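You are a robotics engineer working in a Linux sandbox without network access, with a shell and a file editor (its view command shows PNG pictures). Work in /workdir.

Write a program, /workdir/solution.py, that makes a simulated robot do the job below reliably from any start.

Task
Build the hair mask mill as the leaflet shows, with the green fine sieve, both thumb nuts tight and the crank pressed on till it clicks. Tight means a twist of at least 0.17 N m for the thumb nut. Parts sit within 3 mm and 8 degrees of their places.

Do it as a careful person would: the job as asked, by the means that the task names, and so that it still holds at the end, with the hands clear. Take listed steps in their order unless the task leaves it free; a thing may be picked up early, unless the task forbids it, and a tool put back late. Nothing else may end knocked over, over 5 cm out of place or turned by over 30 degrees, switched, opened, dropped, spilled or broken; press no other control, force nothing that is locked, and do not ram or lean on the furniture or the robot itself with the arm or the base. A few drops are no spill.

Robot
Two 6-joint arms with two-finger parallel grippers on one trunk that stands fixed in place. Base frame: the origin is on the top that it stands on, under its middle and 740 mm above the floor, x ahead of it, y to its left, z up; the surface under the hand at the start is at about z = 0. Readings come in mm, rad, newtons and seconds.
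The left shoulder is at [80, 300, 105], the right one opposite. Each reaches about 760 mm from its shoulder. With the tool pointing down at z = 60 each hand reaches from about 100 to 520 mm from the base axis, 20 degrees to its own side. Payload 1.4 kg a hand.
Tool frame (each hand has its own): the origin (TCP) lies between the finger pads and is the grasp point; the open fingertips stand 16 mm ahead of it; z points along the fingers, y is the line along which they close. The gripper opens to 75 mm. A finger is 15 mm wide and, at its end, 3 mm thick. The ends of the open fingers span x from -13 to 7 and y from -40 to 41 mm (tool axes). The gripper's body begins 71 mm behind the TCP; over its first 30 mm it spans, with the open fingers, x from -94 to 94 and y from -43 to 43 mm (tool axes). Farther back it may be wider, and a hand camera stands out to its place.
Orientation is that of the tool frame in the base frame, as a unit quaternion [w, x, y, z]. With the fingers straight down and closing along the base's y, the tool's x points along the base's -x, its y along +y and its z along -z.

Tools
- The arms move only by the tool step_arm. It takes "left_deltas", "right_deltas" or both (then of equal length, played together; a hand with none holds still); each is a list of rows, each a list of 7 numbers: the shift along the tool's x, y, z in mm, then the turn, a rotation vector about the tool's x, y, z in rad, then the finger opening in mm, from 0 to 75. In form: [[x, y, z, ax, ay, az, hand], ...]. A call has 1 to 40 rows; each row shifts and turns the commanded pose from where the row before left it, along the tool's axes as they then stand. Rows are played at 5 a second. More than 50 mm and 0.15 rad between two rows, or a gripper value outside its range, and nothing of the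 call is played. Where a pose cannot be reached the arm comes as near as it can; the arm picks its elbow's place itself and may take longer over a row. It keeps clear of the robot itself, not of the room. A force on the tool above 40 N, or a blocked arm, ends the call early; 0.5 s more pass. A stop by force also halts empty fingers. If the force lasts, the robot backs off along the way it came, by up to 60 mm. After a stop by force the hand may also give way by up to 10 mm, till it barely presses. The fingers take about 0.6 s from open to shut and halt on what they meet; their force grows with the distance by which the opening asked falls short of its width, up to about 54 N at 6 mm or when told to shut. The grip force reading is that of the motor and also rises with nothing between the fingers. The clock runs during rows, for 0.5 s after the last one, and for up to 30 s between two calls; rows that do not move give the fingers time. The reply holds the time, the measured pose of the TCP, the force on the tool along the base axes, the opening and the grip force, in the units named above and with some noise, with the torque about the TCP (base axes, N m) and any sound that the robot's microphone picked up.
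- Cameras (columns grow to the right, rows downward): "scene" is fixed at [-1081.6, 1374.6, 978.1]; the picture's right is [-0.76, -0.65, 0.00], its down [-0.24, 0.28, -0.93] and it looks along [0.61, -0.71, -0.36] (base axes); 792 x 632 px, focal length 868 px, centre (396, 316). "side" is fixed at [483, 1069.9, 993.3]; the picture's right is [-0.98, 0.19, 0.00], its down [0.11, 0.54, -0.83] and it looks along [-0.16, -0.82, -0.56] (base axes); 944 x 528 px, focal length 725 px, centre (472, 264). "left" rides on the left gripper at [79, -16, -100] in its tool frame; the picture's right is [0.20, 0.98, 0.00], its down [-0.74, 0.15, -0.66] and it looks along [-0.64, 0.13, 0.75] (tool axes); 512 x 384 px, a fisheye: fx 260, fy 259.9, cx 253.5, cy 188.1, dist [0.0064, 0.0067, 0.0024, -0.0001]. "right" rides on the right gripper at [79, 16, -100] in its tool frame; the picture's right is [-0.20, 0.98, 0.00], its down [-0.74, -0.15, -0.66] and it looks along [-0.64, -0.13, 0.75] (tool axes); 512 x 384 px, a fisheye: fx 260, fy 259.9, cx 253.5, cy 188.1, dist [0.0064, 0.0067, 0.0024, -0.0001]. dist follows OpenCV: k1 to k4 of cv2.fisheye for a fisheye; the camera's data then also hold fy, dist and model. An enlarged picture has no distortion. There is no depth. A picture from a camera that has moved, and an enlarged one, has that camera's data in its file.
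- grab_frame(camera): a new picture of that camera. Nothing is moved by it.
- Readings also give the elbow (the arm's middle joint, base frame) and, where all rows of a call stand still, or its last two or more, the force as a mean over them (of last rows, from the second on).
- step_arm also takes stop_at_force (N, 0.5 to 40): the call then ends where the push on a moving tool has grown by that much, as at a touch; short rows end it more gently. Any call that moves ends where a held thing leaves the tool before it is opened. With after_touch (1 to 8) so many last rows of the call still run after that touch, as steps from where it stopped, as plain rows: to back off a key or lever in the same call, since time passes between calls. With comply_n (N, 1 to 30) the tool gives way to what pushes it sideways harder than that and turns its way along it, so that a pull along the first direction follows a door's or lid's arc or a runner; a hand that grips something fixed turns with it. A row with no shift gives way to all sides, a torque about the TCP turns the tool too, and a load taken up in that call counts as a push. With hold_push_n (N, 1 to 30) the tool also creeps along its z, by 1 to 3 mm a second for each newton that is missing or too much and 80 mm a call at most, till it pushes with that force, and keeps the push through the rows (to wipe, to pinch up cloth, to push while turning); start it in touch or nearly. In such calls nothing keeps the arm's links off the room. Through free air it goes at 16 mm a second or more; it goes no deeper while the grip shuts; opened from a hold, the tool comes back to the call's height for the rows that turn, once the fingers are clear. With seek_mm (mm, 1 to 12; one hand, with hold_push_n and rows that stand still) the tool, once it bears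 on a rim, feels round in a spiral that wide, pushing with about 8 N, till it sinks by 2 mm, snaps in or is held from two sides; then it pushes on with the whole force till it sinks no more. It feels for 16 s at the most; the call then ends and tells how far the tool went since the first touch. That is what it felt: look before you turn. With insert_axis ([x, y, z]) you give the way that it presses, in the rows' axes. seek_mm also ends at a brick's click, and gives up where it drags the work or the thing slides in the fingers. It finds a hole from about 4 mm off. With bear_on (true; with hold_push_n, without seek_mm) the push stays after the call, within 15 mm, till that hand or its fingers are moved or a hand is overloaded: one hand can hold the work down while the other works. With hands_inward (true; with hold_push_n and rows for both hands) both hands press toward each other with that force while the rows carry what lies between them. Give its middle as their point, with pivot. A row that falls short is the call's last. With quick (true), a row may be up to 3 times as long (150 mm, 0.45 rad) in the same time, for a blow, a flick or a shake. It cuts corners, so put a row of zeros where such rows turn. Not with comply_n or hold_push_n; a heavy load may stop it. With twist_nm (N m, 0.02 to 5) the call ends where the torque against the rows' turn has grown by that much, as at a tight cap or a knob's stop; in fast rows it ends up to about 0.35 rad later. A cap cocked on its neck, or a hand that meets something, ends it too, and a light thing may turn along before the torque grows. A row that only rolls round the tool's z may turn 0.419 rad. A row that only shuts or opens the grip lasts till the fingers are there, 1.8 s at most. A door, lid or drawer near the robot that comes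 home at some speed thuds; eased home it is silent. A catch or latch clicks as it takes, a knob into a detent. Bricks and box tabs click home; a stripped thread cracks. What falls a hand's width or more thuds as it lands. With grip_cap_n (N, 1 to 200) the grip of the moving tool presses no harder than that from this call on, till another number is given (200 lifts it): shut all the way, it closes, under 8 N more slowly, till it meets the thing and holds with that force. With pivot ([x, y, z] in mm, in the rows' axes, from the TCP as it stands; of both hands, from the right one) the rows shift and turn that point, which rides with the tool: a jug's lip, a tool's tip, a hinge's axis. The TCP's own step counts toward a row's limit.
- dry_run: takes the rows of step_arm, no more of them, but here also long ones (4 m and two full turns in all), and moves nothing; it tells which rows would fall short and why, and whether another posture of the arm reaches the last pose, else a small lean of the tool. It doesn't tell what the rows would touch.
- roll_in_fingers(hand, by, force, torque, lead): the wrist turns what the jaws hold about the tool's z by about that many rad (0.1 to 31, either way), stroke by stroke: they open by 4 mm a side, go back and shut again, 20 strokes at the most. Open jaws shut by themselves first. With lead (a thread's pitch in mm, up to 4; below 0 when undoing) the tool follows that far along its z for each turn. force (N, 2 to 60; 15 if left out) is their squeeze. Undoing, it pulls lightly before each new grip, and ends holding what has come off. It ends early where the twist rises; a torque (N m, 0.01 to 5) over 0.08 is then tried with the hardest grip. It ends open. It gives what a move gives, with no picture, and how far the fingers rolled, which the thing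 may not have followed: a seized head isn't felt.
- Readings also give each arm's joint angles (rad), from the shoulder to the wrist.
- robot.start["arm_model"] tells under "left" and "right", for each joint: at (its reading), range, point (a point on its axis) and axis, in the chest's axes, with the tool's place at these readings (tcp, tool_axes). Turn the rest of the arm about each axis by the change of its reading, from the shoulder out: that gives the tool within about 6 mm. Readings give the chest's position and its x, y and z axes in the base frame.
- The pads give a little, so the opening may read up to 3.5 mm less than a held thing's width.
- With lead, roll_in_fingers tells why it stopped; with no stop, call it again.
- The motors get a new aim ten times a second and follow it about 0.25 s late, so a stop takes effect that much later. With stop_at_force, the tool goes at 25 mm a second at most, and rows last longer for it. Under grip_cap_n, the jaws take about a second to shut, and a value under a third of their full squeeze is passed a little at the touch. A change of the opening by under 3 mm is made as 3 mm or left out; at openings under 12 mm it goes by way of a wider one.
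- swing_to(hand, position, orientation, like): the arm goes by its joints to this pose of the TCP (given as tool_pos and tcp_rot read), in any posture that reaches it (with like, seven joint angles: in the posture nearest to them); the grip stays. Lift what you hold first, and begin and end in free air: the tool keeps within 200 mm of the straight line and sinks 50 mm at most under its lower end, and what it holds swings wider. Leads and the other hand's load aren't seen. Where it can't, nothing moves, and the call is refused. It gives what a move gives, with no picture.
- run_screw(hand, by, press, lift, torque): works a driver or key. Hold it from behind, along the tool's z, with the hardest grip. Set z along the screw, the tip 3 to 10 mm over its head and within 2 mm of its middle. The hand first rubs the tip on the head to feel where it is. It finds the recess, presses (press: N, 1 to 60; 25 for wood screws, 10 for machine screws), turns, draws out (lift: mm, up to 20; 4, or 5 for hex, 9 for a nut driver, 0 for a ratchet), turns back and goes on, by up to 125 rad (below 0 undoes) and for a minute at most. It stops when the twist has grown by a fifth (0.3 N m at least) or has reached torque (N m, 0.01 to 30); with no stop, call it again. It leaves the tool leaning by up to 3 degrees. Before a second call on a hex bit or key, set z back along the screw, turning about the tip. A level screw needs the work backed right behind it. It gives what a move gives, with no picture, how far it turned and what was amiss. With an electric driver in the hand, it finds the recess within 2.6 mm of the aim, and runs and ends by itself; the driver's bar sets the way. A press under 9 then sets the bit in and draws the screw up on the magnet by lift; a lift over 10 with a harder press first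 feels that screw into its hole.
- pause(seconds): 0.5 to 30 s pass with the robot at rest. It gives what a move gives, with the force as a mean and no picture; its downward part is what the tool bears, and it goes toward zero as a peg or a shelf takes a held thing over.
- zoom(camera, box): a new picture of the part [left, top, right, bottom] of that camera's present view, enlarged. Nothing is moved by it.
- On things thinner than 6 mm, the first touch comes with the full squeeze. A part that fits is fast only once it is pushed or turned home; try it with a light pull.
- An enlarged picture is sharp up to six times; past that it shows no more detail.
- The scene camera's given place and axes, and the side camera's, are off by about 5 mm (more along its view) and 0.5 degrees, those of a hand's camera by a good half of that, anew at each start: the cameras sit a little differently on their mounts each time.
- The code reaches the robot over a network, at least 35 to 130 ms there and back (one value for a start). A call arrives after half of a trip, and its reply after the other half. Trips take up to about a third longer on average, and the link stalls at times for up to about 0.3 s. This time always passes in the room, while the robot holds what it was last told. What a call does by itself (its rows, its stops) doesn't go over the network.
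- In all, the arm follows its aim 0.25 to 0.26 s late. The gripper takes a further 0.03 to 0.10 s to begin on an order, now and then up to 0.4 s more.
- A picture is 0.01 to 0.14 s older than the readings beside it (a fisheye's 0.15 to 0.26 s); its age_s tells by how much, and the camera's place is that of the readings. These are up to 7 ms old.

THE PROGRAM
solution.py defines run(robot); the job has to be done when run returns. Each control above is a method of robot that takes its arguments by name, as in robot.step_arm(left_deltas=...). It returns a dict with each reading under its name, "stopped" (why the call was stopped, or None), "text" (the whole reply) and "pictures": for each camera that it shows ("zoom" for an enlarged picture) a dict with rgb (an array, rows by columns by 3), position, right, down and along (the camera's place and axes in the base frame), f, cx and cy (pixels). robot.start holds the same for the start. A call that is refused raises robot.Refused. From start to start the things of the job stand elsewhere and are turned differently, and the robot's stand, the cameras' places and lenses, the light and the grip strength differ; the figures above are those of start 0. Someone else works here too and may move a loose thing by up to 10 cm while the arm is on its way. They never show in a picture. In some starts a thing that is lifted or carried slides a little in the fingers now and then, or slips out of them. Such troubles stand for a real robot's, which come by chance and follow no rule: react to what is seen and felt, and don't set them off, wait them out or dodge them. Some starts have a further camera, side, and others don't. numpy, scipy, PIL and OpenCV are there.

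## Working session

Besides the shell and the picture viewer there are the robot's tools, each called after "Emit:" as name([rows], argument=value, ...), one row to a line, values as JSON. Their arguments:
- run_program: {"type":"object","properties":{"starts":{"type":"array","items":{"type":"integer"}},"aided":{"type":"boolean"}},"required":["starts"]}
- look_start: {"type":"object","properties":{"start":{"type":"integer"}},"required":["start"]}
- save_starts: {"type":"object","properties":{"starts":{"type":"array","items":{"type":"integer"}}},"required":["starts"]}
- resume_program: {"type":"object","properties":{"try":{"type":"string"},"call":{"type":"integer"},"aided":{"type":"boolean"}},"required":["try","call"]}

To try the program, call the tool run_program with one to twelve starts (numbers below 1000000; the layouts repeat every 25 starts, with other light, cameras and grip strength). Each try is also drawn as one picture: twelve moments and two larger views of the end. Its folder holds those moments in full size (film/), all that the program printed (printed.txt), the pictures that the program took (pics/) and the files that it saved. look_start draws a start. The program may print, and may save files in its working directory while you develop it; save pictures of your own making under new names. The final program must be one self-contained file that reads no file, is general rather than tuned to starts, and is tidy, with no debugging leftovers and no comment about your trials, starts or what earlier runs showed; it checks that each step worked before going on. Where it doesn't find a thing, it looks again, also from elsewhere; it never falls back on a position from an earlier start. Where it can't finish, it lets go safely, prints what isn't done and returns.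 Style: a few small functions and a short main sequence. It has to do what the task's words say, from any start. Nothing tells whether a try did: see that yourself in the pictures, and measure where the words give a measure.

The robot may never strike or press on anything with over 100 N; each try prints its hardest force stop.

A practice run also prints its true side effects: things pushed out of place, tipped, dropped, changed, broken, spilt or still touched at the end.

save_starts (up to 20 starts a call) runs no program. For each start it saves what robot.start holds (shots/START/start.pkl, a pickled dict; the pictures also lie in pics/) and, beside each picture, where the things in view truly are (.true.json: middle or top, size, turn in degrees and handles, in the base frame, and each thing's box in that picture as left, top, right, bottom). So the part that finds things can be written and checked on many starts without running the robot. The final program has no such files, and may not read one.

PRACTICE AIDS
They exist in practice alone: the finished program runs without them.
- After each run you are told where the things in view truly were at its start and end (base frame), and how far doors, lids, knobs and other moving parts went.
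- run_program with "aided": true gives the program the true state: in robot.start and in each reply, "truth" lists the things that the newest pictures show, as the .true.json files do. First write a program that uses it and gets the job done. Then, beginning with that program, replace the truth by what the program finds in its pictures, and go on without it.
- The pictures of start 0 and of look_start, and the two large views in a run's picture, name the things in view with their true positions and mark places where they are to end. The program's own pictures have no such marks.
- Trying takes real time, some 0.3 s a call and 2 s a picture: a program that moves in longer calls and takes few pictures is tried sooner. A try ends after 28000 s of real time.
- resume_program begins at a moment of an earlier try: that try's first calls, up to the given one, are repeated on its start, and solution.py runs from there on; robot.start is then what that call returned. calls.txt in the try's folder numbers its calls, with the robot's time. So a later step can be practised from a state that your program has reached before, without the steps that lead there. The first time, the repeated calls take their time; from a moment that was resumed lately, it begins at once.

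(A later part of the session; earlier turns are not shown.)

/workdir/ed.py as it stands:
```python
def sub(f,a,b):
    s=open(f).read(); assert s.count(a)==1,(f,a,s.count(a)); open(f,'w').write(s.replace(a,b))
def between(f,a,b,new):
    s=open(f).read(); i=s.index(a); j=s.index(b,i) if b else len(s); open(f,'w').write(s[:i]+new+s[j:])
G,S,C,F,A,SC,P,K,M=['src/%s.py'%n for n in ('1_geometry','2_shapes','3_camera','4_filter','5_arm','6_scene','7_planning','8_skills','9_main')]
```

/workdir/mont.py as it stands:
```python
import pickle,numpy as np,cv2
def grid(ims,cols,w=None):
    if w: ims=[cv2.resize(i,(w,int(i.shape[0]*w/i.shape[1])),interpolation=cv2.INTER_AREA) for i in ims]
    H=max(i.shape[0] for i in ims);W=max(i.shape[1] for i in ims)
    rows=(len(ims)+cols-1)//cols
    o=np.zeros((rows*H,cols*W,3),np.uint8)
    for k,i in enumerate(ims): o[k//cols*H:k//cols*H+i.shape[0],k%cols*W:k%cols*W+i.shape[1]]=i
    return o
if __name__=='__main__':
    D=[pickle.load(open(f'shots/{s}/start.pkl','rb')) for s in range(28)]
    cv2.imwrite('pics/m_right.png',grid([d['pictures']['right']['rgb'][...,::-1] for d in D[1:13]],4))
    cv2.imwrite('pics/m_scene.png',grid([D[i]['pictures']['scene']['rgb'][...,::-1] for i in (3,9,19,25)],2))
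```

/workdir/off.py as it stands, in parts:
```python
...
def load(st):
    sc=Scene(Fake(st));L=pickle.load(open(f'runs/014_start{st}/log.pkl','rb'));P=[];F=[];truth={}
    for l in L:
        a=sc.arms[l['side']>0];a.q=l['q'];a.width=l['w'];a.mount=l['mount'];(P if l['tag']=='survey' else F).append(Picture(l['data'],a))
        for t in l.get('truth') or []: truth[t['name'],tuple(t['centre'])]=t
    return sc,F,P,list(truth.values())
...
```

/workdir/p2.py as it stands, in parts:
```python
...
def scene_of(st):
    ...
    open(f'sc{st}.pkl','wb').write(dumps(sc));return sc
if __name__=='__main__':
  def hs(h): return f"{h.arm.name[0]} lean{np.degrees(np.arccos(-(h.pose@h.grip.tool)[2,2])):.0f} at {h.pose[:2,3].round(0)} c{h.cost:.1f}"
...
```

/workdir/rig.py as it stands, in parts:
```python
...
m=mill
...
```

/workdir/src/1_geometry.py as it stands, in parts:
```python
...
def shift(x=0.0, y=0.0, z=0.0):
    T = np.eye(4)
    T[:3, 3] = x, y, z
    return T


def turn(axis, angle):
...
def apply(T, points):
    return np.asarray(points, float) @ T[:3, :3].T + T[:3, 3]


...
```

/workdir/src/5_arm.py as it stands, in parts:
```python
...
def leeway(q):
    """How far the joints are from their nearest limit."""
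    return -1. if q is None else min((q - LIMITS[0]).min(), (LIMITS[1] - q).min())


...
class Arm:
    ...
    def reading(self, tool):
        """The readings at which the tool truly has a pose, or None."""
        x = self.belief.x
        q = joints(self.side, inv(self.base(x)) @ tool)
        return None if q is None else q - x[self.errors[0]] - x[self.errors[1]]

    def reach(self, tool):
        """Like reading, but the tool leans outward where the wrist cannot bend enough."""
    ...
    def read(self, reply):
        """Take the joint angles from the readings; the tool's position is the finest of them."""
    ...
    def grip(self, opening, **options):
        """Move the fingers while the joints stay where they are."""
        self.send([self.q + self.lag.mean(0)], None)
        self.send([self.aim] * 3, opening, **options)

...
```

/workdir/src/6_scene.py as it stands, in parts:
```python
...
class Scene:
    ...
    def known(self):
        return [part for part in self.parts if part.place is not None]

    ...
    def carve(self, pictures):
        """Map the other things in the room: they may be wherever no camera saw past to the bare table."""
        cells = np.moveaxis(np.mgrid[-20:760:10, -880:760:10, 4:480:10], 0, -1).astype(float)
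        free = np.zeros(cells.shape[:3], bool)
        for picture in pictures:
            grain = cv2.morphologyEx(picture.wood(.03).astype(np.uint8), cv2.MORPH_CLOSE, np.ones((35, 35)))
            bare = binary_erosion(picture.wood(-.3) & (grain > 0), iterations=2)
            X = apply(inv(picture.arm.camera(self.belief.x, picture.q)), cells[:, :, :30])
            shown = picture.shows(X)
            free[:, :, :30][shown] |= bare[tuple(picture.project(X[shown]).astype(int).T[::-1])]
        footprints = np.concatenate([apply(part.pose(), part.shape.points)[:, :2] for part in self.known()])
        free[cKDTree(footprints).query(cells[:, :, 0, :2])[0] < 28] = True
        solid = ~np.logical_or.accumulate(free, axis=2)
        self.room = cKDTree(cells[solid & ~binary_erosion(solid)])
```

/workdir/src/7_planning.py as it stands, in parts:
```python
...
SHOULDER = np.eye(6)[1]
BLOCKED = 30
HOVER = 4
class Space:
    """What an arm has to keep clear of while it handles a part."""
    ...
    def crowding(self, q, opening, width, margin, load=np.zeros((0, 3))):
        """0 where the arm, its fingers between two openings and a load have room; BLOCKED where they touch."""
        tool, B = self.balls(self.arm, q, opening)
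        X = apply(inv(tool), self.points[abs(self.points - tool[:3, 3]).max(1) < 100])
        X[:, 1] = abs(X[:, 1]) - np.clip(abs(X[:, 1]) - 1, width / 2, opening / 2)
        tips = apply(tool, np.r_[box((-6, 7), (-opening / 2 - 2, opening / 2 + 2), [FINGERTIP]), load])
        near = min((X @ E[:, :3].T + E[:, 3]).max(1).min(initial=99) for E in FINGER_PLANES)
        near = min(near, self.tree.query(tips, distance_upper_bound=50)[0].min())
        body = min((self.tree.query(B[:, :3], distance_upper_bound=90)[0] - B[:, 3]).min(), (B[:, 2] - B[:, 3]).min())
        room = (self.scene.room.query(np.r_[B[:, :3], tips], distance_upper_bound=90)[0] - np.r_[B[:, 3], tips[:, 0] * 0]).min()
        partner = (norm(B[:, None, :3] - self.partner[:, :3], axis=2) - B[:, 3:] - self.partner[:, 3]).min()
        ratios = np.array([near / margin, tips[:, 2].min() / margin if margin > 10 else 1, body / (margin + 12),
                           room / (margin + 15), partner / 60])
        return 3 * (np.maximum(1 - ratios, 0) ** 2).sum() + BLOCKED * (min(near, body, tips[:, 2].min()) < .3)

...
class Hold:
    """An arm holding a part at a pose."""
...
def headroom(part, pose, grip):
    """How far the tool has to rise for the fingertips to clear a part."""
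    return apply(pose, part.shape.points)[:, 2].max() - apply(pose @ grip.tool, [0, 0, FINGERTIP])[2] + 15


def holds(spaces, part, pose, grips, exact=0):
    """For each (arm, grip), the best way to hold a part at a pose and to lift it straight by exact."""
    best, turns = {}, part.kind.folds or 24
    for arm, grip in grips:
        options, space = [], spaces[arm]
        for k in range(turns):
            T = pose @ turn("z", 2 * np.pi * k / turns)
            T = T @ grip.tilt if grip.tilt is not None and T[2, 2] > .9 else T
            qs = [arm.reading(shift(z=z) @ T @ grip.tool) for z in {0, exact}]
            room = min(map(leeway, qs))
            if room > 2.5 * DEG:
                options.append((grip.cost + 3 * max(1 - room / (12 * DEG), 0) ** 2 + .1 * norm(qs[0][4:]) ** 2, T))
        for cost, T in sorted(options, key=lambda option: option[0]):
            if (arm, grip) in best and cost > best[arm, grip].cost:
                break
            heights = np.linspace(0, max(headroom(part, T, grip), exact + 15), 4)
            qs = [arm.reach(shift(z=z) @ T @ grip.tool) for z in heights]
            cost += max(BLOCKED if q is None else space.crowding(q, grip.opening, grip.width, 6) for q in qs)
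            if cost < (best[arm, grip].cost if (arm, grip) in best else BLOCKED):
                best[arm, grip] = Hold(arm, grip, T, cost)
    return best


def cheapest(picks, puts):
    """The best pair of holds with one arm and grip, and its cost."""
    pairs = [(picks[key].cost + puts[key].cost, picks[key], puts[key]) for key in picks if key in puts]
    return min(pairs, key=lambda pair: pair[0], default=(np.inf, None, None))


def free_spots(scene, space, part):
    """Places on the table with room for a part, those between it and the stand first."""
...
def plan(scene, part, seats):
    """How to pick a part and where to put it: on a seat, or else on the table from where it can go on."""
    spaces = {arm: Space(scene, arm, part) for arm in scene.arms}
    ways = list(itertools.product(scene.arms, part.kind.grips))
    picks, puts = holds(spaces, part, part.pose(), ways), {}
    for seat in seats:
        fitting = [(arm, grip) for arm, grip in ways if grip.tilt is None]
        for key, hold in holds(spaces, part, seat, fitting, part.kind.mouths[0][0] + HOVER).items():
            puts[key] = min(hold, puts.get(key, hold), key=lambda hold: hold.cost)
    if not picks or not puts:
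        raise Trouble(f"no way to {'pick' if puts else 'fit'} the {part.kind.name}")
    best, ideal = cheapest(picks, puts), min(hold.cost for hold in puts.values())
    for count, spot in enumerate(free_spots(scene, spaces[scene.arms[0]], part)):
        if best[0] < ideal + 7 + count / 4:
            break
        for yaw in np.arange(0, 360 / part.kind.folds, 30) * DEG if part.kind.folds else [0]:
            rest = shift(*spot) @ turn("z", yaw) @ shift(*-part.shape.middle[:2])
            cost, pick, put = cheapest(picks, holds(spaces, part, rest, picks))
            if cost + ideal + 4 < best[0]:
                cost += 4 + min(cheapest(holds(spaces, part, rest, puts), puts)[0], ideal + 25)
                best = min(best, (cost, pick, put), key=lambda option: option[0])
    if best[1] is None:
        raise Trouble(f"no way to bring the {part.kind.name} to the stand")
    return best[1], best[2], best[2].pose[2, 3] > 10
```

```bash
cd /workdir && cat > p3.py <<'EOF'
from p2 import *
import inspect
src=open('src/7_planning.py').read().replace("        return 3 * (np.maximum(1 - ratios","        DBG[:] = [ratios, B, self.scene.room.query(np.r_[B[:, :3], tips], distance_upper_bound=90)[0] - np.r_[B[:, 3], tips[:, 0] * 0], self.tree.query(B[:, :3], distance_upper_bound=90)[0] - B[:, 3]]\n        return 3 * (np.maximum(1 - ratios")
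m.DBG=[];exec(src,m.__dict__)
def why(sc,part,h):
    sp=m.Space(sc,h.arm,part);out=[]
    for z in (0,m.headroom(part,h.pose,h.grip)):
        q=h.arm.reach(m.shift(z=z)@h.pose@h.grip.tool);c=sp.crowding(q,h.grip.opening,h.grip.width,6);r,B,room,body=m.DBG
        print('    ',f'{c:.1f}',q,np.minimum(r,9),'room ball',room.argmin(),B[min(room.argmin(),len(B)-1)].round(0),'body ball',body.argmin())
if __name__=='__main__':
  for st in (14,22):
    sc=scene_of(st)
    for part in sc.parts[1:]:
        spaces={a:m.Space(sc,a,part) for a in sc.arms};ways=[(a,g) for a in sc.arms for g in part.kind.grips]
        for pose,ex in ((part.pose(),0),(sc.stand.pose()@part.kind.seats[0],part.kind.mouths[0][0]+4)):
            H=m.holds(spaces,part,pose,ways,ex)
            if H: h=min(H.values(),key=lambda h:h.cost);print(part.kind.name,h.arm.name,h.cost);why(sc,part,h)
        part.put(sc.stand,part.kind.seats[0],m.ON_TABLE)
EOF
python3 p3.py
```

```text
cup left 0.7244340613745837
     0.0 [-1.15  0.58  1.35  0.84 -0.37  0.69] [4.91 1.   1.98 1.1  0.89] room ball 0 [102. 196. 248.  42.] body ball 44
     0.1 [-1.15  0.57  1.27  0.93 -0.37  0.69] [6.74 1.   2.2  1.05 0.8 ] room ball 0 [101. 197. 248.  42.] body ball 44
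cup right 5.655652906388268
     4.2 [0.27 0.5  1.48 1.43 0.07 0.28] [0.08 1.   0.45 0.48 7.13] room ball 12 [ 497. -183.  205.   32.] body ball 43
     1.6 [0.27 0.46 1.42 1.51 0.07 0.28] [0.44 1.   1.12 0.55 7.06] room ball 0 [ 153. -277.  257.   42.] body ball 43
hopper right 1.6249636152067277
     0.9 [-0.42  0.48  1.6   1.29 -0.15 -0.58] [9.   1.   4.69 0.44 9.  ] room ball 0 [ 150. -341.  256.   42.] body ball 0
     1.5 [-0.42  0.46  1.54  1.38 -0.15 -0.58] [9.   1.   5.99 0.3  9.  ] room ball 0 [ 147. -340.  257.   42.] body ball 0
hopper right 22.461368181052073
     22.0 [0.26 0.03 1.86 1.2  0.25 1.86] [ 0.72  1.    2.12 -1.69  5.4 ] room ball 1 [  85. -295.  324.   42.] body ball 14
     21.5 [0.26 0.03 1.77 1.29 0.25 1.86] [ 1.38  1.    3.2  -1.68  5.34] room ball 1 [  85. -296.  324.   42.] body ball 37
fine sieve right 2.14850575397847
     1.7 [-0.18  0.48  1.69  0.96  0.26  1.69] [8.23 1.   3.36 0.25 8.61] room ball 12 [ 513. -385.  180.   32.] body ball 25
     1.7 [-0.18  0.45  1.62  1.06  0.26  1.69] [9.   1.   3.49 0.24 8.5 ] room ball 12 [ 513. -385.  207.   32.] body ball 25
fine sieve right 10.257537687795658
     10.0 [ 0.34 -0.09  1.99  0.92  0.06 -0.16] [ 1.17  1.    1.34 -0.83  6.79] room ball 0 [  65. -300.  273.   42.] body ball 43
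     9.8 [ 0.34 -0.09  1.88  1.02  0.06 -0.16] [ 2.35  1.    2.64 -0.8   6.69] room ball 0 [  65. -300.  273.   42.] body ball 43
paddle right 15.384694804355584
     14.7 [-1.14 -0.83  2.66  1.1  -0.49  1.14] [ 9.    1.    3.83 -1.21  5.99] room ball 6 [  75. -331.  287.   36.] body ball 0
     13.8 [-1.14 -0.8   2.41  1.33 -0.49  1.14] [ 9.    1.    7.33 -1.15  6.08] room ball 6 [  75. -330.  340.   36.] body ball 0
paddle right 11.78569185671928
     9.9 [ 0.35 -0.09  1.94  0.96 -0.04  0.11] [ 0.69  1.    1.97 -0.79  6.9 ] room ball 0 [  65. -301.  273.   42.] body ball 43
     11.5 [ 0.35 -0.07  1.67  1.21 -0.04  0.11] [ 5.83  1.    9.   -0.96  6.74] room ball 0 [  68. -299.  274.   42.] body ball 0
bridge bar left 1.3531595030239203
     0.6 [-1.07  0.52  1.69  1.18 -0.19 -0.63] [9.   1.   2.35 0.57 2.85] room ball 0 [105. 208. 254.  42.] body ball 12
     1.2 [-1.07  0.49  1.64  1.26 -0.19 -0.63] [9.   1.   2.98 0.37 2.67] room ball 0 [103. 212. 256.  42.] body ball 12
bridge bar right 23.747505572781307
     18.8 [ 0.18 -0.    1.78  1.28  0.51 -1.35] [ 1.    1.    2.96 -1.5   7.05] room ball 0 [  80. -298.  274.   42.] body ball 43
     19.5 [ 0.18  0.    1.69  1.36  0.51 -1.35] [ 1.3   1.    3.8  -1.55  7.  ] room ball 0 [  81. -298.  274.   42.] body ball 43
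thumb nut left 0.06154923933763036
     0.0 [-0.59  0.91  0.93  1.17 -0.   -0.08] [5.14 1.   3.67 1.9  5.05] room ball 38 [523.  32.  97.  12.] body ball 39
     0.0 [-0.59  0.91  0.82  1.27 -0.   -0.08] [6.46 1.   5.39 2.2  5.01] room ball 38 [523.  32. 122.  12.] body ball 0
thumb nut left 1.4461088896505736
     0.9 [-1.    0.73  0.78  1.15 -0.05  0.07] [0.45 1.   3.96 1.87 1.27] room ball 0 [127. 188. 233.  42.] body ball 44
     0.0 [-1.    0.81  0.54  1.31 -0.05  0.07] [2.42 1.   9.   9.   1.19] room ball 0 [133. 179. 223.  42.] body ball 0
thumb nut right 0.5491192019981702
     0.0 [ 0.57  0.86  1.08  0.7  -0.04  0.08] [8.18 1.   2.28 1.48 5.41] room ball 38 [540.  37. 114.  12.] body ball 33
     0.0 [ 0.57  0.85  1.    0.79 -0.04  0.08] [9.   1.   3.42 1.72 5.36] room ball 12 [547.   7. 248.  32.] body ball 33
spacer ring right 0.00679114402506617
     0.0 [-0.63  0.81  1.13  1.22 -0.01 -0.26] [9.   1.   3.93 1.09 9.  ] room ball 12 [ 498. -618.  183.   32.] body ball 0
     0.0 [-0.63  0.8   1.06  1.3  -0.01 -0.26] [9.   1.   5.17 1.09 9.  ] room ball 12 [ 499. -618.  205.   32.] body ball 0
spacer ring right 12.419499790405279
     11.8 [ 0.35 -0.09  1.82  1.08 -0.04  0.11] [ 0.27  1.    3.25 -0.85  6.8 ] room ball 3 [ 111. -283.  419.   36.] body ball 44
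     10.8 [ 0.35 -0.08  1.73  1.16 -0.04  0.11] [ 1.01  1.    4.23 -0.9   6.76] room ball 3 [ 110. -284.  423.   36.] body ball 44
crank right 21.464876396890517
     21.5 [ 0.29 -0.32  1.96  0.93 -0.17  0.25] [ 1.75  1.    4.06 -1.67  7.37] room ball 1 [  13. -316.  312.   42.] body ball 44
     19.6 [ 0.29 -0.29  1.81  1.05 -0.17  0.25] [ 4.73  1.    9.   -1.56  7.31] room ball 1 [  18. -314.  314.   42.] body ball 0
cup right 9.665570485388097
     7.3 [-0.7   0.24  1.91  1.29 -0.04  0.02] [ 9.    1.    5.19 -0.56  9.  ] room ball 0 [ 104. -338.  272.   42.] body ball 0
     9.5 [-0.7   0.21  1.83  1.4  -0.04  0.02] [ 9.    1.    6.66 -0.78  9.  ] room ball 0 [ 101. -335.  273.   42.] body ball 0
cup left 1.9783474066778202
     1.9 [-1.15  0.66  1.11  1.2  -0.09  0.14] [1.97 1.   0.95 0.26 0.71] room ball 0 [106. 185. 240.  42.] body ball 30
     1.8 [-1.15  0.67  0.98  1.31 -0.09  0.14] [2.42 1.   2.31 0.33 0.6 ] room ball 0 [106. 184. 239.  42.] body ball 37
hopper right 9.232943530328669
     5.6 [-0.09  0.56  1.49  1.38  0.01  0.18] [ 8.61  1.    4.69 -0.36  8.67] room ball 13 [ 445. -374.  113.   14.] body ball 0
     5.9 [-0.09  0.54  1.43  1.47  0.01  0.18] [ 9.    1.    5.99 -0.4   8.67] room ball 16 [ 465. -301.  137.   14.] body ball 0
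hopper left 10.226954464661144
     6.7 [-1.15  0.55  1.13  0.97 -0.26  0.35] [ 0.72  1.    1.37 -0.42  0.65] room ball 0 [ 99. 198. 250.  42.] body ball 33
     5.3 [-1.15  0.57  1.01  1.07 -0.26  0.35] [ 1.39  1.    2.47 -0.3   0.75] room ball 0 [100. 196. 249.  42.] body ball 33
fine sieve right 11.697174520216329
     10.1 [-1.99 -0.07  2.37  1.02  0.17  0.99] [ 9.    1.    3.36 -0.83  8.7 ] room ball 0 [  56. -306.  275.   42.] body ball 0
     11.5 [-1.99 -0.12  2.29  1.14  0.17  0.99] [ 9.    1.    4.88 -0.95  8.5 ] room ball 2 [  64. -287.  367.   42.] body ball 0
fine sieve left 2.212243100035268
     1.7 [-1.14  0.67  0.97  1.32 -0.05 -0.11] [1.22 1.   1.62 0.34 0.62] room ball 0 [107. 184. 239.  42.] body ball 39
     1.2 [-1.14  0.71  0.79  1.46 -0.05 -0.11] [2.4  1.   3.11 0.57 0.55] room ball 0 [110. 180. 234.  42.] body ball 39
paddle left 3.2082956642794485
     0.6 [-1.33  0.68  1.31  1.06 -0.32 -1.9 ] [9.   1.   0.86 0.59 0.83] room ball 0 [ 84. 176. 238.  42.] body ball 14
     2.5 [-1.33  0.65  1.1   1.3  -0.32 -1.9 ] [9.   1.   1.7  0.45 0.27] room ball 0 [ 84. 179. 240.  42.] body ball 37
paddle left 7.5253321172327805
     6.9 [-1.11  0.55  1.12  1.27 -0.35  0.94] [ 0.69  1.    1.97 -0.49  1.05] room ball 0 [104. 201. 251.  42.] body ball 43
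     6.2 [-1.1   0.56  0.86  1.46 -0.35  0.94] [ 5.62  1.    9.   -0.44  1.39] room ball 0 [104. 201. 250.  42.] body ball 0
bridge bar right 0.19885503852957187
     0.0 [ 0.83  0.86  1.03  1.27 -0.03  1.41] [9.   1.   3.93 2.02 2.82] room ball 0 [ 159. -190.  217.   42.] body ball 0
     0.0 [ 0.83  0.86  0.95  1.36 -0.03  1.41] [9.   1.   5.22 2.   2.58] room ball 0 [ 159. -190.  218.   42.] body ball 0
bridge bar left 11.112880072877413
     10.7 [-1.12  0.49  1.14  1.19 -0.21  0.4 ] [ 1.04  1.    2.85 -0.89  1.11] room ball 0 [ 98. 208. 256.  42.] body ball 44
     9.0 [-1.12  0.51  1.02  1.29 -0.21  0.4 ] [ 1.3   1.    3.82 -0.74  1.19] room ball 0 [100. 205. 254.  42.] body ball 44
thumb nut right 0.18504949779637203
     0.0 [ 0.89  0.74  1.3   1.32 -0.19 -0.67] [4.17 1.   1.63 1.35 3.23] room ball 0 [ 144. -195.  231.   42.] body ball 34
     0.0 [ 0.89  0.72  1.24  1.41 -0.19 -0.67] [3.16 1.   1.81 1.21 3.14] room ball 0 [ 142. -197.  234.   42.] body ball 28
thumb nut right 12.697404847288986
     12.1 [ 1.    0.    1.72  1.1  -0.09  0.2 ] [ 0.39  1.    2.79 -0.92  3.49] room ball 3 [ 100. -234.  421.   36.] body ball 43
     12.0 [ 1.    0.01  1.61  1.2  -0.09  0.2 ] [ 2.84  1.    4.09 -1.    3.56] room ball 2 [  70. -281.  370.   42.] body ball 43
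thumb nut right 0.2356941582534157
     0.0 [0.95 0.71 1.36 1.25 0.19 0.96] [3.49 1.   1.18 1.13 2.99] room ball 0 [ 135. -194.  236.   42.] body ball 25
     0.0 [0.95 0.68 1.3  1.33 0.19 0.96] [2.87 1.   0.97 0.99 2.86] room ball 0 [ 133. -197.  238.   42.] body ball 25
spacer ring right 0.39720467481642296
     0.2 [-0.46  0.7   1.4   1.29  0.12  0.62] [9.   1.   2.79 0.73 9.  ] room ball 44 [ 430. -408.   81.   12.] body ball 0
     0.0 [-0.46  0.67  1.35  1.36  0.12  0.62] [9.   1.   3.93 0.97 9.  ] room ball 44 [ 430. -408.  102.   12.] body ball 0
spacer ring left 10.42874693726503
     9.4 [-1.17  0.53  1.04  1.3   0.14 -0.64] [ 0.27  1.    3.06 -0.61  0.95] room ball 0 [ 96. 202. 253.  42.] body ball 44
     5.8 [-1.17  0.56  0.91  1.4   0.14 -0.63] [ 1.01  1.    4.18 -0.4   1.06] room ball 0 [ 98. 197. 250.  42.] body ball 44
crank right 0.10476285988570688
     0.0 [1.18 0.78 1.32 1.34 0.34 0.9 ] [9.   1.   1.84 1.07 1.95] room ball 33 [ 84.  44. 160.  19.] body ball 37
     0.0 [1.18 0.75 1.26 1.44 0.34 0.9 ] [9.   1.   3.48 1.08 1.82] room ball 33 [ 84.  44. 189.  19.] body ball 17
crank left 9.360824985881958
     7.6 [-1.48  0.65  1.03  1.4   0.66  1.67] [ 1.76  1.    3.58 -0.44  0.33] room ball 4 [ 77.  12. 361.  36.] body ball 37
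     6.9 [-1.48  0.65  0.89  1.5   0.66  1.67] [ 6.38  1.    9.   -0.46  0.61] room ball 4 [ 76.  18. 374.  36.] body ball 0
```

```bash
cd /workdir && cat > p4.py <<'EOF'
from p2 import *
from mont import grid
d=pickle.load(open('shots/0/start.pkl','rb'))['pictures']['side']
for u in [(603,345),(600,322),(718,100),(735,8)]:
    r=np.array(d['along'])+np.array(d['right'])*(u[0]-d['cx'])/d['f']+np.array(d['down'])*(u[1]-d['cy'])/d['f'];p=np.array(d['position']);print(u,p-r*p[1]/r[1])
ims=[]
for st in (3,5,9,11,12,14,21,22):
    sc=scene_of(st);X=sc.room.data;h=np.zeros((78,164));np.maximum.at(h,(((X[:,0]+20)/10).round().astype(int),((X[:,1]+880)/10).round().astype(int)),X[:,2])
    im=cv2.applyColorMap((np.sqrt(np.minimum(h,300)/300)*255).astype(np.uint8),cv2.COLORMAP_TURBO);im[h==0]=0
    im=cv2.resize(im,None,fx=4,fy=4,interpolation=0)
    for p in sc.known():
        for X in m.apply(p.pose(),p.shape.points[::5]): cv2.circle(im,(int((X[1]+885)*.4),int((X[0]+25)*.4)),0,(255,255,255))
    for y in (-300,0,300): cv2.circle(im,(int((y+885)*.4),int((60+25)*.4)),4,(255,0,255),-1)
    ims.append(im[::-1,::-1].copy())
cv2.imwrite('pics/a.png',grid(ims,2))
EOF
python3 p4.py
```

```text
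(603, 345) [-2.45  0.   30.72]
(600, 322) [10.36  0.   92.51]
(718, 100) [-152.52    0.    543.74]
(735, 8) [-150.64    0.    695.05]
```

View /workdir/pics/a.png

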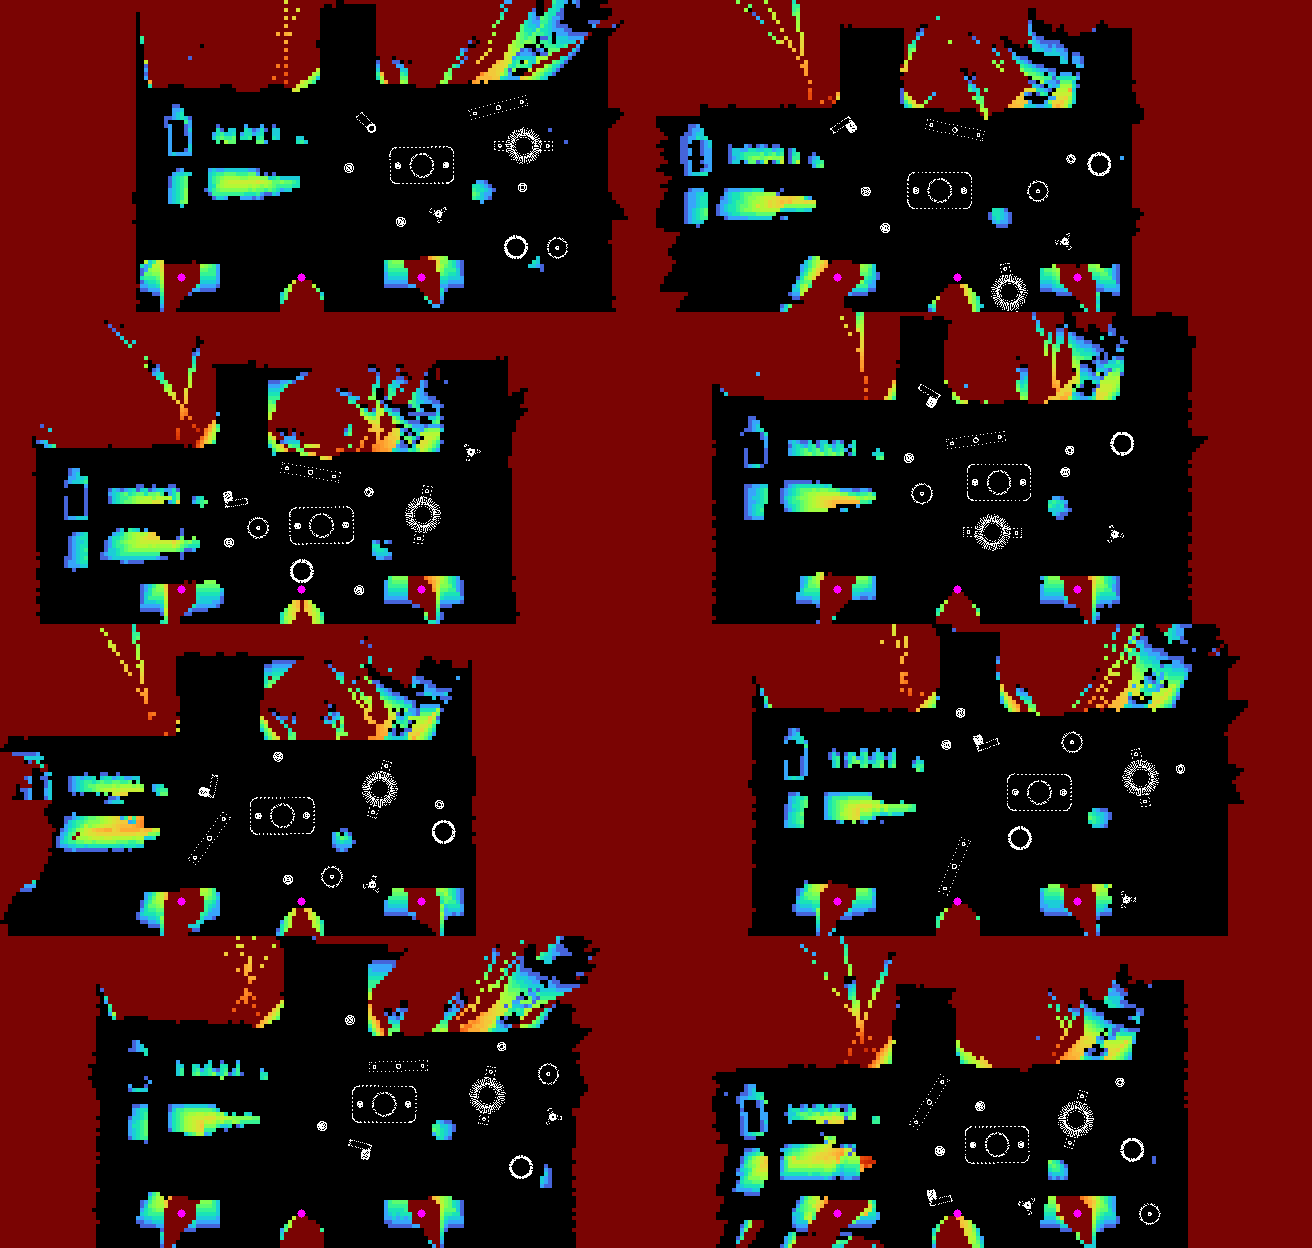

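```bash
cd /workdir && python3 - <<'EOF'
from ed import *
sub(SC,'''        solid = ~np.logical_or.accumulate(free, axis=2)
        self.room = cKDTree(cells[solid & ~binary_erosion(solid)])''','''        x, y, z = np.moveaxis(cells, -1, 0)
        free |= (x < 140) & (abs(y) < 400) & (z > 110) & ((abs(y) > 25) | (x > 45 - .3 * z))  # over the robot's own feet
        solid = ~np.logical_or.accumulate(free, axis=2)
        self.room = cKDTree(cells[solid & ~binary_erosion(solid, border_value=1)])''')
between(P,'def holds(','def cheapest(','''def holds(spaces, part, pose, ways, rise=0):
    """For each (arm, grip), the best way to hold a part at a pose and to lift it all but straight by rise."""
    best, turns = {}, part.kind.folds or 24
    for arm, grip in ways:
        options = []
        for k in range(turns):
            T = pose @ turn("z", 2 * np.pi * k / turns)
            T = T @ grip.tilt if grip.tilt is not None and T[2, 2] > .9 else T
            q = arm.reading(T @ grip.tool)
            if leeway(q) > -3 * DEG and q[3] > 1 or leeway(q) > 2 * DEG:
                room = min(leeway(q), leeway(arm.reading(shift(z=rise) @ T @ grip.tool))) if rise else leeway(q)
                options.append((grip.cost + 4 * max(1 - room / (12 * DEG), 0) ** 2 + .1 * norm(q[4:]) ** 2, T))
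        least = BLOCKED
        for cost, T in sorted(options, key=lambda option: option[0]):
            if cost < least:
                qs = [arm.reach(shift(z=z) @ T @ grip.tool) for z in np.linspace(0, max(headroom(part, T, grip), rise + 15), 3)]
                cost += max(BLOCKED if q is None else spaces[arm].crowding(q, grip.opening, grip.width, 6) for q in qs)
            if cost < least:
                least, best[arm, grip] = cost, Hold(arm, grip, T, cost)
    return best


def leading(options, count):
    """The cheapest few holds of each arm."""
    keys = sorted(options, key=lambda key: options[key].cost)
    return {key: options[key] for arm in {arm for arm, _ in keys} for key in [k for k in keys if k[0] is arm][:count]}


''')
between(P,'    best, ideal = cheapest','    if best[1] is None','''    best = cheapest(picks, puts)
    picks, puts = leading(picks, 4), leading(puts, 4)
    least = [min(hold.cost for hold in options.values()) for options in (picks, puts)]
    for count, spot in enumerate(free_spots(scene, spaces[scene.arms[0]], part)):
        if best[0] < sum(least) + DETOUR + 1 + count / 6:
            break
        for yaw in np.arange(0, 360 / part.kind.folds, 30) * DEG if part.kind.folds else [0]:
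            rest = shift(*spot) @ turn("z", yaw) @ shift(*-part.shape.middle[:2])
            cost, pick, put = cheapest(picks, holds(spaces, part, rest, picks))
            if cost + DETOUR + least[1] < best[0]:
                cost += DETOUR + min(cheapest(holds(spaces, part, rest, puts), puts)[0], least[1] + BLOCKED)
                best = min(best, (cost, pick, put), key=lambda option: option[0])
''')
sub(P,'BLOCKED = 30','BLOCKED, DETOUR = 30, 5')
EOF
rm sc*.pkl; export OMP_NUM_THREADS=1; (python3 p2.py 3 5 9 11 > a.txt 2>&1 & python3 p2.py 12 14 21 22 > b.txt 2>&1; wait); cat a.txt b.txt
```

```text
== 3 [ 341.6  -299.83    0.05]
cup          r lean10 at [ 137. -535.] c0.1 -> r lean10 at [ 342. -300.] c0.2 0.3s
hopper       r lean0 at [ 390. -554.] c0.1 -> r lean0 at [ 342. -300.] c3.3 0.1s
fine sieve   r lean10 at [ 135. -638.] c0.1 -> r lean10 at [ 342. -300.] c0.1 0.3s
paddle       r lean10 at [ 220. -341.] c0.2 -> r lean10 at [ 342. -300.] c0.4 0.5s
bridge bar   r lean20 at [ 486. -491.] c0.5 -> r lean20 at [ 342. -300.] c8.0 0.0s
thumb nut    r lean10 at [ 335. -118.] c0.1 -> r lean10 at [ 341. -240.] c1.0 0.4s
thumb nut    r lean10 at [ 200. -247.] c0.1 -> r lean10 at [ 343. -360.] c1.2 0.3s
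spacer ring  r lean20 at [ 286. -551.] c0.2 -> r lean20 at [ 342. -300.] c0.3 0.2s
crank        r lean0 at [ 461. -149.] c0.0 -> r lean0 at [ 342. -300.] c6.6 0.1s
== 5 [278.54  45.53   0.05]
cup          r lean10 at [ 344. -354.] c0.1 -> r lean10 at [279.  46.] c0.1 0.5s
hopper       r lean10 at [  24. -128.] c0.4 -> r lean10 at [279.  45.] c0.6 0.1s
fine sieve   r lean10 at [ 277. -200.] c0.1 -> r lean10 at [279.  45.] c0.1 0.3s
paddle       r lean10 at [ 151. -267.] c0.2 -> r lean10 at [279.  45.] c0.9 0.6s
bridge bar   l lean20 at [430.   8.] c14.1 -> l lean20 at [279.  45.] c0.3 0.1s
thumb nut    l lean10 at [276. 231.] c0.1 -> l lean10 at [279. 105.] c1.0 0.6s
thumb nut    l lean20 at [185. 182.] c0.5 -> l lean20 at [278. -15.] c1.1 0.6s
spacer ring  r lean30 at [ 357. -282.] c0.5 -> r lean30 at [279.  45.] c0.8 0.3s
crank        l lean40 at [439. 310.] c0.1 -> l lean35 at [284. 210.] c1.8 0.8s
crank        l lean20 at [284. 210.] c0.3 -> l lean20 at [279.  45.] c1.7 0.1s
== 9 [221.34 -49.09   0.14]
cup          l lean10 at [107.   1.] c0.1 -> l lean10 at [221. -49.] c0.1 0.5s
hopper       r lean10 at [ 248. -302.] c0.1 -> r lean10 at [221. -49.] c0.5 0.1s
fine sieve   l lean10 at [215. 109.] c0.1 -> l lean10 at [221. -49.] c0.1 0.5s
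paddle       r lean10 at [ 405. -422.] c0.1 -> r lean10 at [221. -49.] c0.4 0.6s
bridge bar   r lean0 at [354. -21.] c4.9 -> r lean0 at [221. -49.] c6.1 0.1s
thumb nut    l lean10 at [179. 182.] c0.1 -> l lean10 at [220.  11.] c0.9 0.8s
thumb nut    r lean10 at [  59. -143.] c0.1 -> r lean10 at [ 223. -109.] c1.0 0.5s
spacer ring  r lean20 at [ 305. -167.] c0.2 -> r lean20 at [221. -49.] c0.6 0.6s
crank        l lean26 at [274. 145.] c2.2 -> l lean49 at [253. 155.] c0.6 0.3s
crank        l lean20 at [253. 155.] c0.2 -> l lean20 at [222. -49.] c1.6 0.1s
== 11 [ 329.09 -102.39    0.08]
cup          r lean10 at [ 426. -411.] c0.1 -> r lean10 at [ 329. -102.] c0.1 0.4s
hopper       r lean20 at [204. -86.] c0.3 -> r lean20 at [ 329. -102.] c0.6 0.1s
fine sieve   r lean10 at [301.  90.] c0.1 -> r lean10 at [ 329. -102.] c0.1 0.3s
paddle       r lean10 at [ 199. -392.] c0.1 -> r lean10 at [ 329. -102.] c0.3 0.4s
bridge bar   l lean30 at [435. -45.] c0.7 -> l lean30 at [ 329. -102.] c0.6 0.1s
thumb nut    r lean20 at [390. 123.] c0.2 -> r lean20 at [ 329. -162.] c1.1 0.4s
thumb nut    r lean20 at [ 355. -269.] c0.2 -> r lean20 at [329. -42.] c1.3 0.3s
spacer ring  r lean20 at [ 410. -280.] c0.2 -> r lean20 at [ 329. -102.] c0.4 0.3s
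crank        l lean40 at [570.  84.] c0.1 -> l lean35 at [393.  50.] c0.6 0.4s
crank        r lean10 at [393.  50.] c0.7 -> r lean10 at [ 329. -102.] c2.8 0.1s
== 12 [275.45  49.27   0.09]
cup          r lean10 at [ 235. -354.] c0.6 -> r lean10 at [275.  49.] c0.1 0.6s
hopper       r lean20 at [ 342. -194.] c0.3 -> r lean20 at [275.  49.] c0.5 0.1s
fine sieve   l lean10 at [123. -75.] c0.1 -> l lean10 at [275.  49.] c0.1 0.4s
paddle       l lean30 at [ 103. -175.] c0.8 -> l lean30 at [275.  49.] c0.8 0.7s
bridge bar   l lean10 at [219. 231.] c0.6 -> l lean10 at [275.  49.] c0.5 0.1s
thumb nut    l lean15 at [423.  59.] c1.2 -> l lean15 at [276. -11.] c1.3 0.9s
thumb nut    l lean10 at [116.  35.] c0.1 -> l lean10 at [275. 109.] c0.9 0.4s
spacer ring  r lean30 at [ 303. -343.] c0.5 -> r lean30 at [275.  49.] c0.9 0.3s
crank        l lean33 at [365. 212.] c4.0 -> l lean42 at [265. 218.] c0.0 0.5s
crank        l lean10 at [265. 218.] c0.2 -> l lean10 at [275.  49.] c1.8 0.1s
== 14 [ 334.08 -203.25    0.07]
cup          r lean10 at [ 219. -155.] c0.1 -> r lean10 at [ 334. -203.] c0.2 0.4s
hopper       r lean15 at [ 370. -457.] c0.2 -> r lean15 at [ 334. -203.] c0.7 0.1s
fine sieve   r lean30 at [ 459. -286.] c0.6 -> r lean30 at [ 334. -203.] c0.6 0.4s
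paddle       r lean10 at [  65. -422.] c0.2 -> r lean10 at [ 334. -203.] c0.4 0.4s
bridge bar   r lean15 at [149.   9.] c0.3 -> r lean15 at [ 334. -203.] c1.7 0.1s
thumb nut    r lean20 at [453.  29.] c0.2 -> r lean20 at [ 334. -263.] c1.1 0.5s
thumb nut    r lean30 at [533.  -6.] c0.5 -> r lean30 at [ 335. -143.] c1.4 0.2s
spacer ring  r lean10 at [ 392. -556.] c0.1 -> r lean10 at [ 334. -203.] c0.4 0.2s
crank no way to pick the crank [452.13 -93.57   9.65]
== 21 [ 334.38 -205.32    0.12]
cup          r lean10 at [ 177. -548.] c0.1 -> r lean10 at [ 334. -205.] c0.2 0.4s
hopper       r lean15 at [ 356. -463.] c0.1 -> r lean15 at [ 334. -205.] c0.7 0.1s
fine sieve   r lean30 at [ 410. -616.] c0.6 -> r lean30 at [ 334. -205.] c0.6 0.4s
paddle       r lean30 at [ 302. -627.] c0.6 -> r lean30 at [ 334. -205.] c1.0 0.5s
bridge bar   r lean15 at [ 429. -241.] c8.6 -> r lean15 at [ 334. -205.] c1.8 0.1s
thumb nut    r lean30 at [ 545. -120.] c1.9 -> r lean30 at [ 334. -265.] c1.3 0.5s
thumb nut    r lean10 at [279. -51.] c0.1 -> r lean10 at [ 334. -145.] c0.9 0.3s
spacer ring  r lean30 at [ 478. -500.] c1.8 -> r lean30 at [ 334. -205.] c0.6 0.4s
crank        r lean33 at [ 243. -130.] c0.2 -> r lean42 at [ 148. -156.] c0.0 0.2s
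crank        r lean15 at [ 148. -156.] c0.2 -> r lean15 at [ 334. -205.] c2.8 0.1s
== 22 [233.09 -97.66   0.14]
cup          r lean10 at [ 221. -436.] c0.1 -> r lean10 at [233. -98.] c0.1 0.5s
hopper       r lean10 at [ 296. -295.] c0.1 -> r lean10 at [233. -98.] c0.8 0.1s
fine sieve   r lean30 at [  60. -479.] c0.7 -> r lean30 at [233. -98.] c0.6 0.5s
paddle       r lean10 at [  82. -175.] c0.1 -> r lean10 at [233. -98.] c0.4 0.8s
bridge bar   l lean20 at [340.  72.] c0.2 -> l lean20 at [233. -98.] c0.4 0.1s
thumb nut    r lean10 at [329. -56.] c0.6 -> r lean10 at [232. -38.] c1.0 1.2s
thumb nut    r lean10 at [217.  46.] c0.1 -> r lean10 at [ 234. -158.] c1.0 0.5s
spacer ring  r lean20 at [ 389. -405.] c0.5 -> r lean20 at [233. -98.] c0.4 0.4s
crank        l lean33 at [91. 25.] c0.4 -> l lean42 at [140. 101.] c0.1 0.3s
crank        r lean20 at [140. 101.] c0.2 -> r lean20 at [233. -98.] c1.3 0.1s
```

```bash
cd /workdir && echo '{"from":[],"keep":0}' > cfg.json && cat > solution.py <<'EOF'
import sys;sys.path.insert(0,'/workdir')
import rig
def run(robot): rig.run(robot)
EOF
```

```text
(no output)
```

Emit:
run_program(starts=[14,22], aided=true)

```text
start 14: the program ran to its end; ended at 185 s after 97 calls; force stops 0; side effects: none; picture: runs/015_start14/film.png
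truly, at the start (base frame, mm): catch cup middle [216.0, -153.0, 29.0], turned 93.0 degrees; mill hopper middle [367.0, -453.0, 23.0], turned 11.0 degrees; fine sieve middle [456.0, -284.0, 13.0], turned 86.0 degrees; mill paddle middle [65.0, -418.0, 36.0], turned 119.0 degrees; bridge bar middle [145.0, 9.0, 5.0], turned -23.0 degrees; spacer ring middle [388.0, -551.0, 5.0], turned -28.0 degrees; thumb nut middle [529.0, -5.0, 7.0], turned 134.0 degrees; thumb nut middle [448.0, 30.0, 7.0], turned -102.0 degrees; crank middle [459.0, -69.0, 10.0], turned 109.0 degrees; green comb row middle [411.0, 269.0, 21.0], turned -90.0 degrees; blue comb row middle [411.0, 233.0, 21.0], turned -90.0 degrees; red comb row middle [411.0, 197.0, 21.0], turned -90.0 degrees; mill stand middle [331.0, -202.0, 70.0], turned -90.0 degrees; brush frame middle [423.0, 403.0, 4.0], turned 2.0 degrees; brush back middle [291.0, 212.0, 16.0], turned -90.0 degrees; yellow comb row middle [411.0, 161.0, 21.0], turned -90.0 degrees
truly, at the end (base frame, mm): catch cup middle [330.0, -203.0, 43.0], turned 121.0 degrees; mill hopper middle [443.0, -486.0, 23.0], turned 15.0 degrees; fine sieve middle [456.0, -284.0, 13.0], turned 86.0 degrees; mill paddle middle [65.0, -418.0, 36.0], turned 119.0 degrees; bridge bar middle [145.0, 9.0, 5.0], turned -23.0 degrees; spacer ring middle [388.0, -551.0, 5.0], turned -28.0 degrees; thumb nut middle [529.0, -5.0, 7.0], turned 134.0 degrees; thumb nut middle [448.0, 30.0, 7.0], turned -102.0 degrees; crank middle [459.0, -69.0, 10.0], turned 109.0 degrees; coarse sieve middle [266.0, -352.0, 13.0], turned -90.0 degrees; brush back middle [291.0, 212.0, 16.0], turned -90.0 degrees; brush cushion middle [283.0, 403.0, 6.0], turned -5.0 degrees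; green comb row middle [411.0, 269.0, 21.0], turned -90.0 degrees; blue comb row middle [411.0, 233.0, 21.0], turned -90.0 degrees; mill stand middle [331.0, -202.0, 70.0], turned -90.0 degrees; red comb row middle [411.0, 197.0, 21.0], turned -90.0 degrees
  97 END the hopper is not where it was
  97 calls 97 pics 40 t 185 wall 332 cpu 37

start 22: the program ran to its end; ended at 294 s after 166 calls; force stops 0; side effects: none; picture: runs/015_start22/film.png
truly, at the start (base frame, mm): catch cup middle [215.0, -436.0, 29.0], turned 176.0 degrees; mill hopper middle [291.0, -298.0, 23.0], turned -15.0 degrees; fine sieve middle [55.0, -477.0, 13.0], turned 107.0 degrees; mill paddle middle [80.0, -174.0, 36.0], turned 162.0 degrees; bridge bar middle [338.0, 66.0, 5.0], turned 147.0 degrees; spacer ring middle [382.0, -408.0, 5.0], turned -160.0 degrees; thumb nut middle [327.0, -61.0, 7.0], turned 177.0 degrees; thumb nut middle [216.0, 41.0, 7.0], turned -21.0 degrees; crank middle [105.0, 43.0, 10.0], turned 103.0 degrees; red comb row middle [311.0, 297.0, 21.0], turned -90.0 degrees; yellow comb row middle [311.0, 261.0, 21.0], turned -90.0 degrees; blue comb row middle [311.0, 333.0, 21.0], turned -90.0 degrees; leaflet middle [533.0, -222.0, 133.0], turned -90.0 degrees; leaflet middle [533.0, 368.0, 133.0], turned -90.0 degrees; green comb row middle [311.0, 369.0, 21.0], turned -90.0 degrees; thumb screw middle [296.0, 198.0, 16.0], turned -90.0 degrees
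truly, at the end (base frame, mm): catch cup middle [230.0, -103.0, 43.0], turned -67.0 degrees; mill hopper middle [232.0, -102.0, 97.0], turned 90.0 degrees; fine sieve middle [232.0, -101.0, 90.0], turned -80.0 degrees; mill paddle middle [80.0, -174.0, 36.0], turned 162.0 degrees; bridge bar middle [338.0, 66.0, 5.0], turned 147.0 degrees; spacer ring middle [382.0, -408.0, 5.0], turned -160.0 degrees; thumb nut middle [327.0, -61.0, 7.0], turned 177.0 degrees; thumb nut middle [216.0, 41.0, 7.0], turned -21.0 degrees; crank middle [105.0, 43.0, 10.0], turned 103.0 degrees; coarse sieve middle [166.0, -252.0, 13.0], turned -90.0 degrees; mill stand middle [231.0, -102.0, 70.0], turned -90.0 degrees; brush back middle [191.0, 312.0, 16.0], turned -90.0 degrees; red comb row middle [311.0, 297.0, 21.0], turned -90.0 degrees; blue comb row middle [311.0, 333.0, 21.0], turned -90.0 degrees; yellow comb row middle [311.0, 261.0, 21.0], turned -90.0 degrees; green comb row middle [311.0, 369.0, 21.0], turned -90.0 degrees
 166 END the right arm was stopped: out of reach
 166 calls 166 pics 70 t 294 wall 567 cpu 61
```

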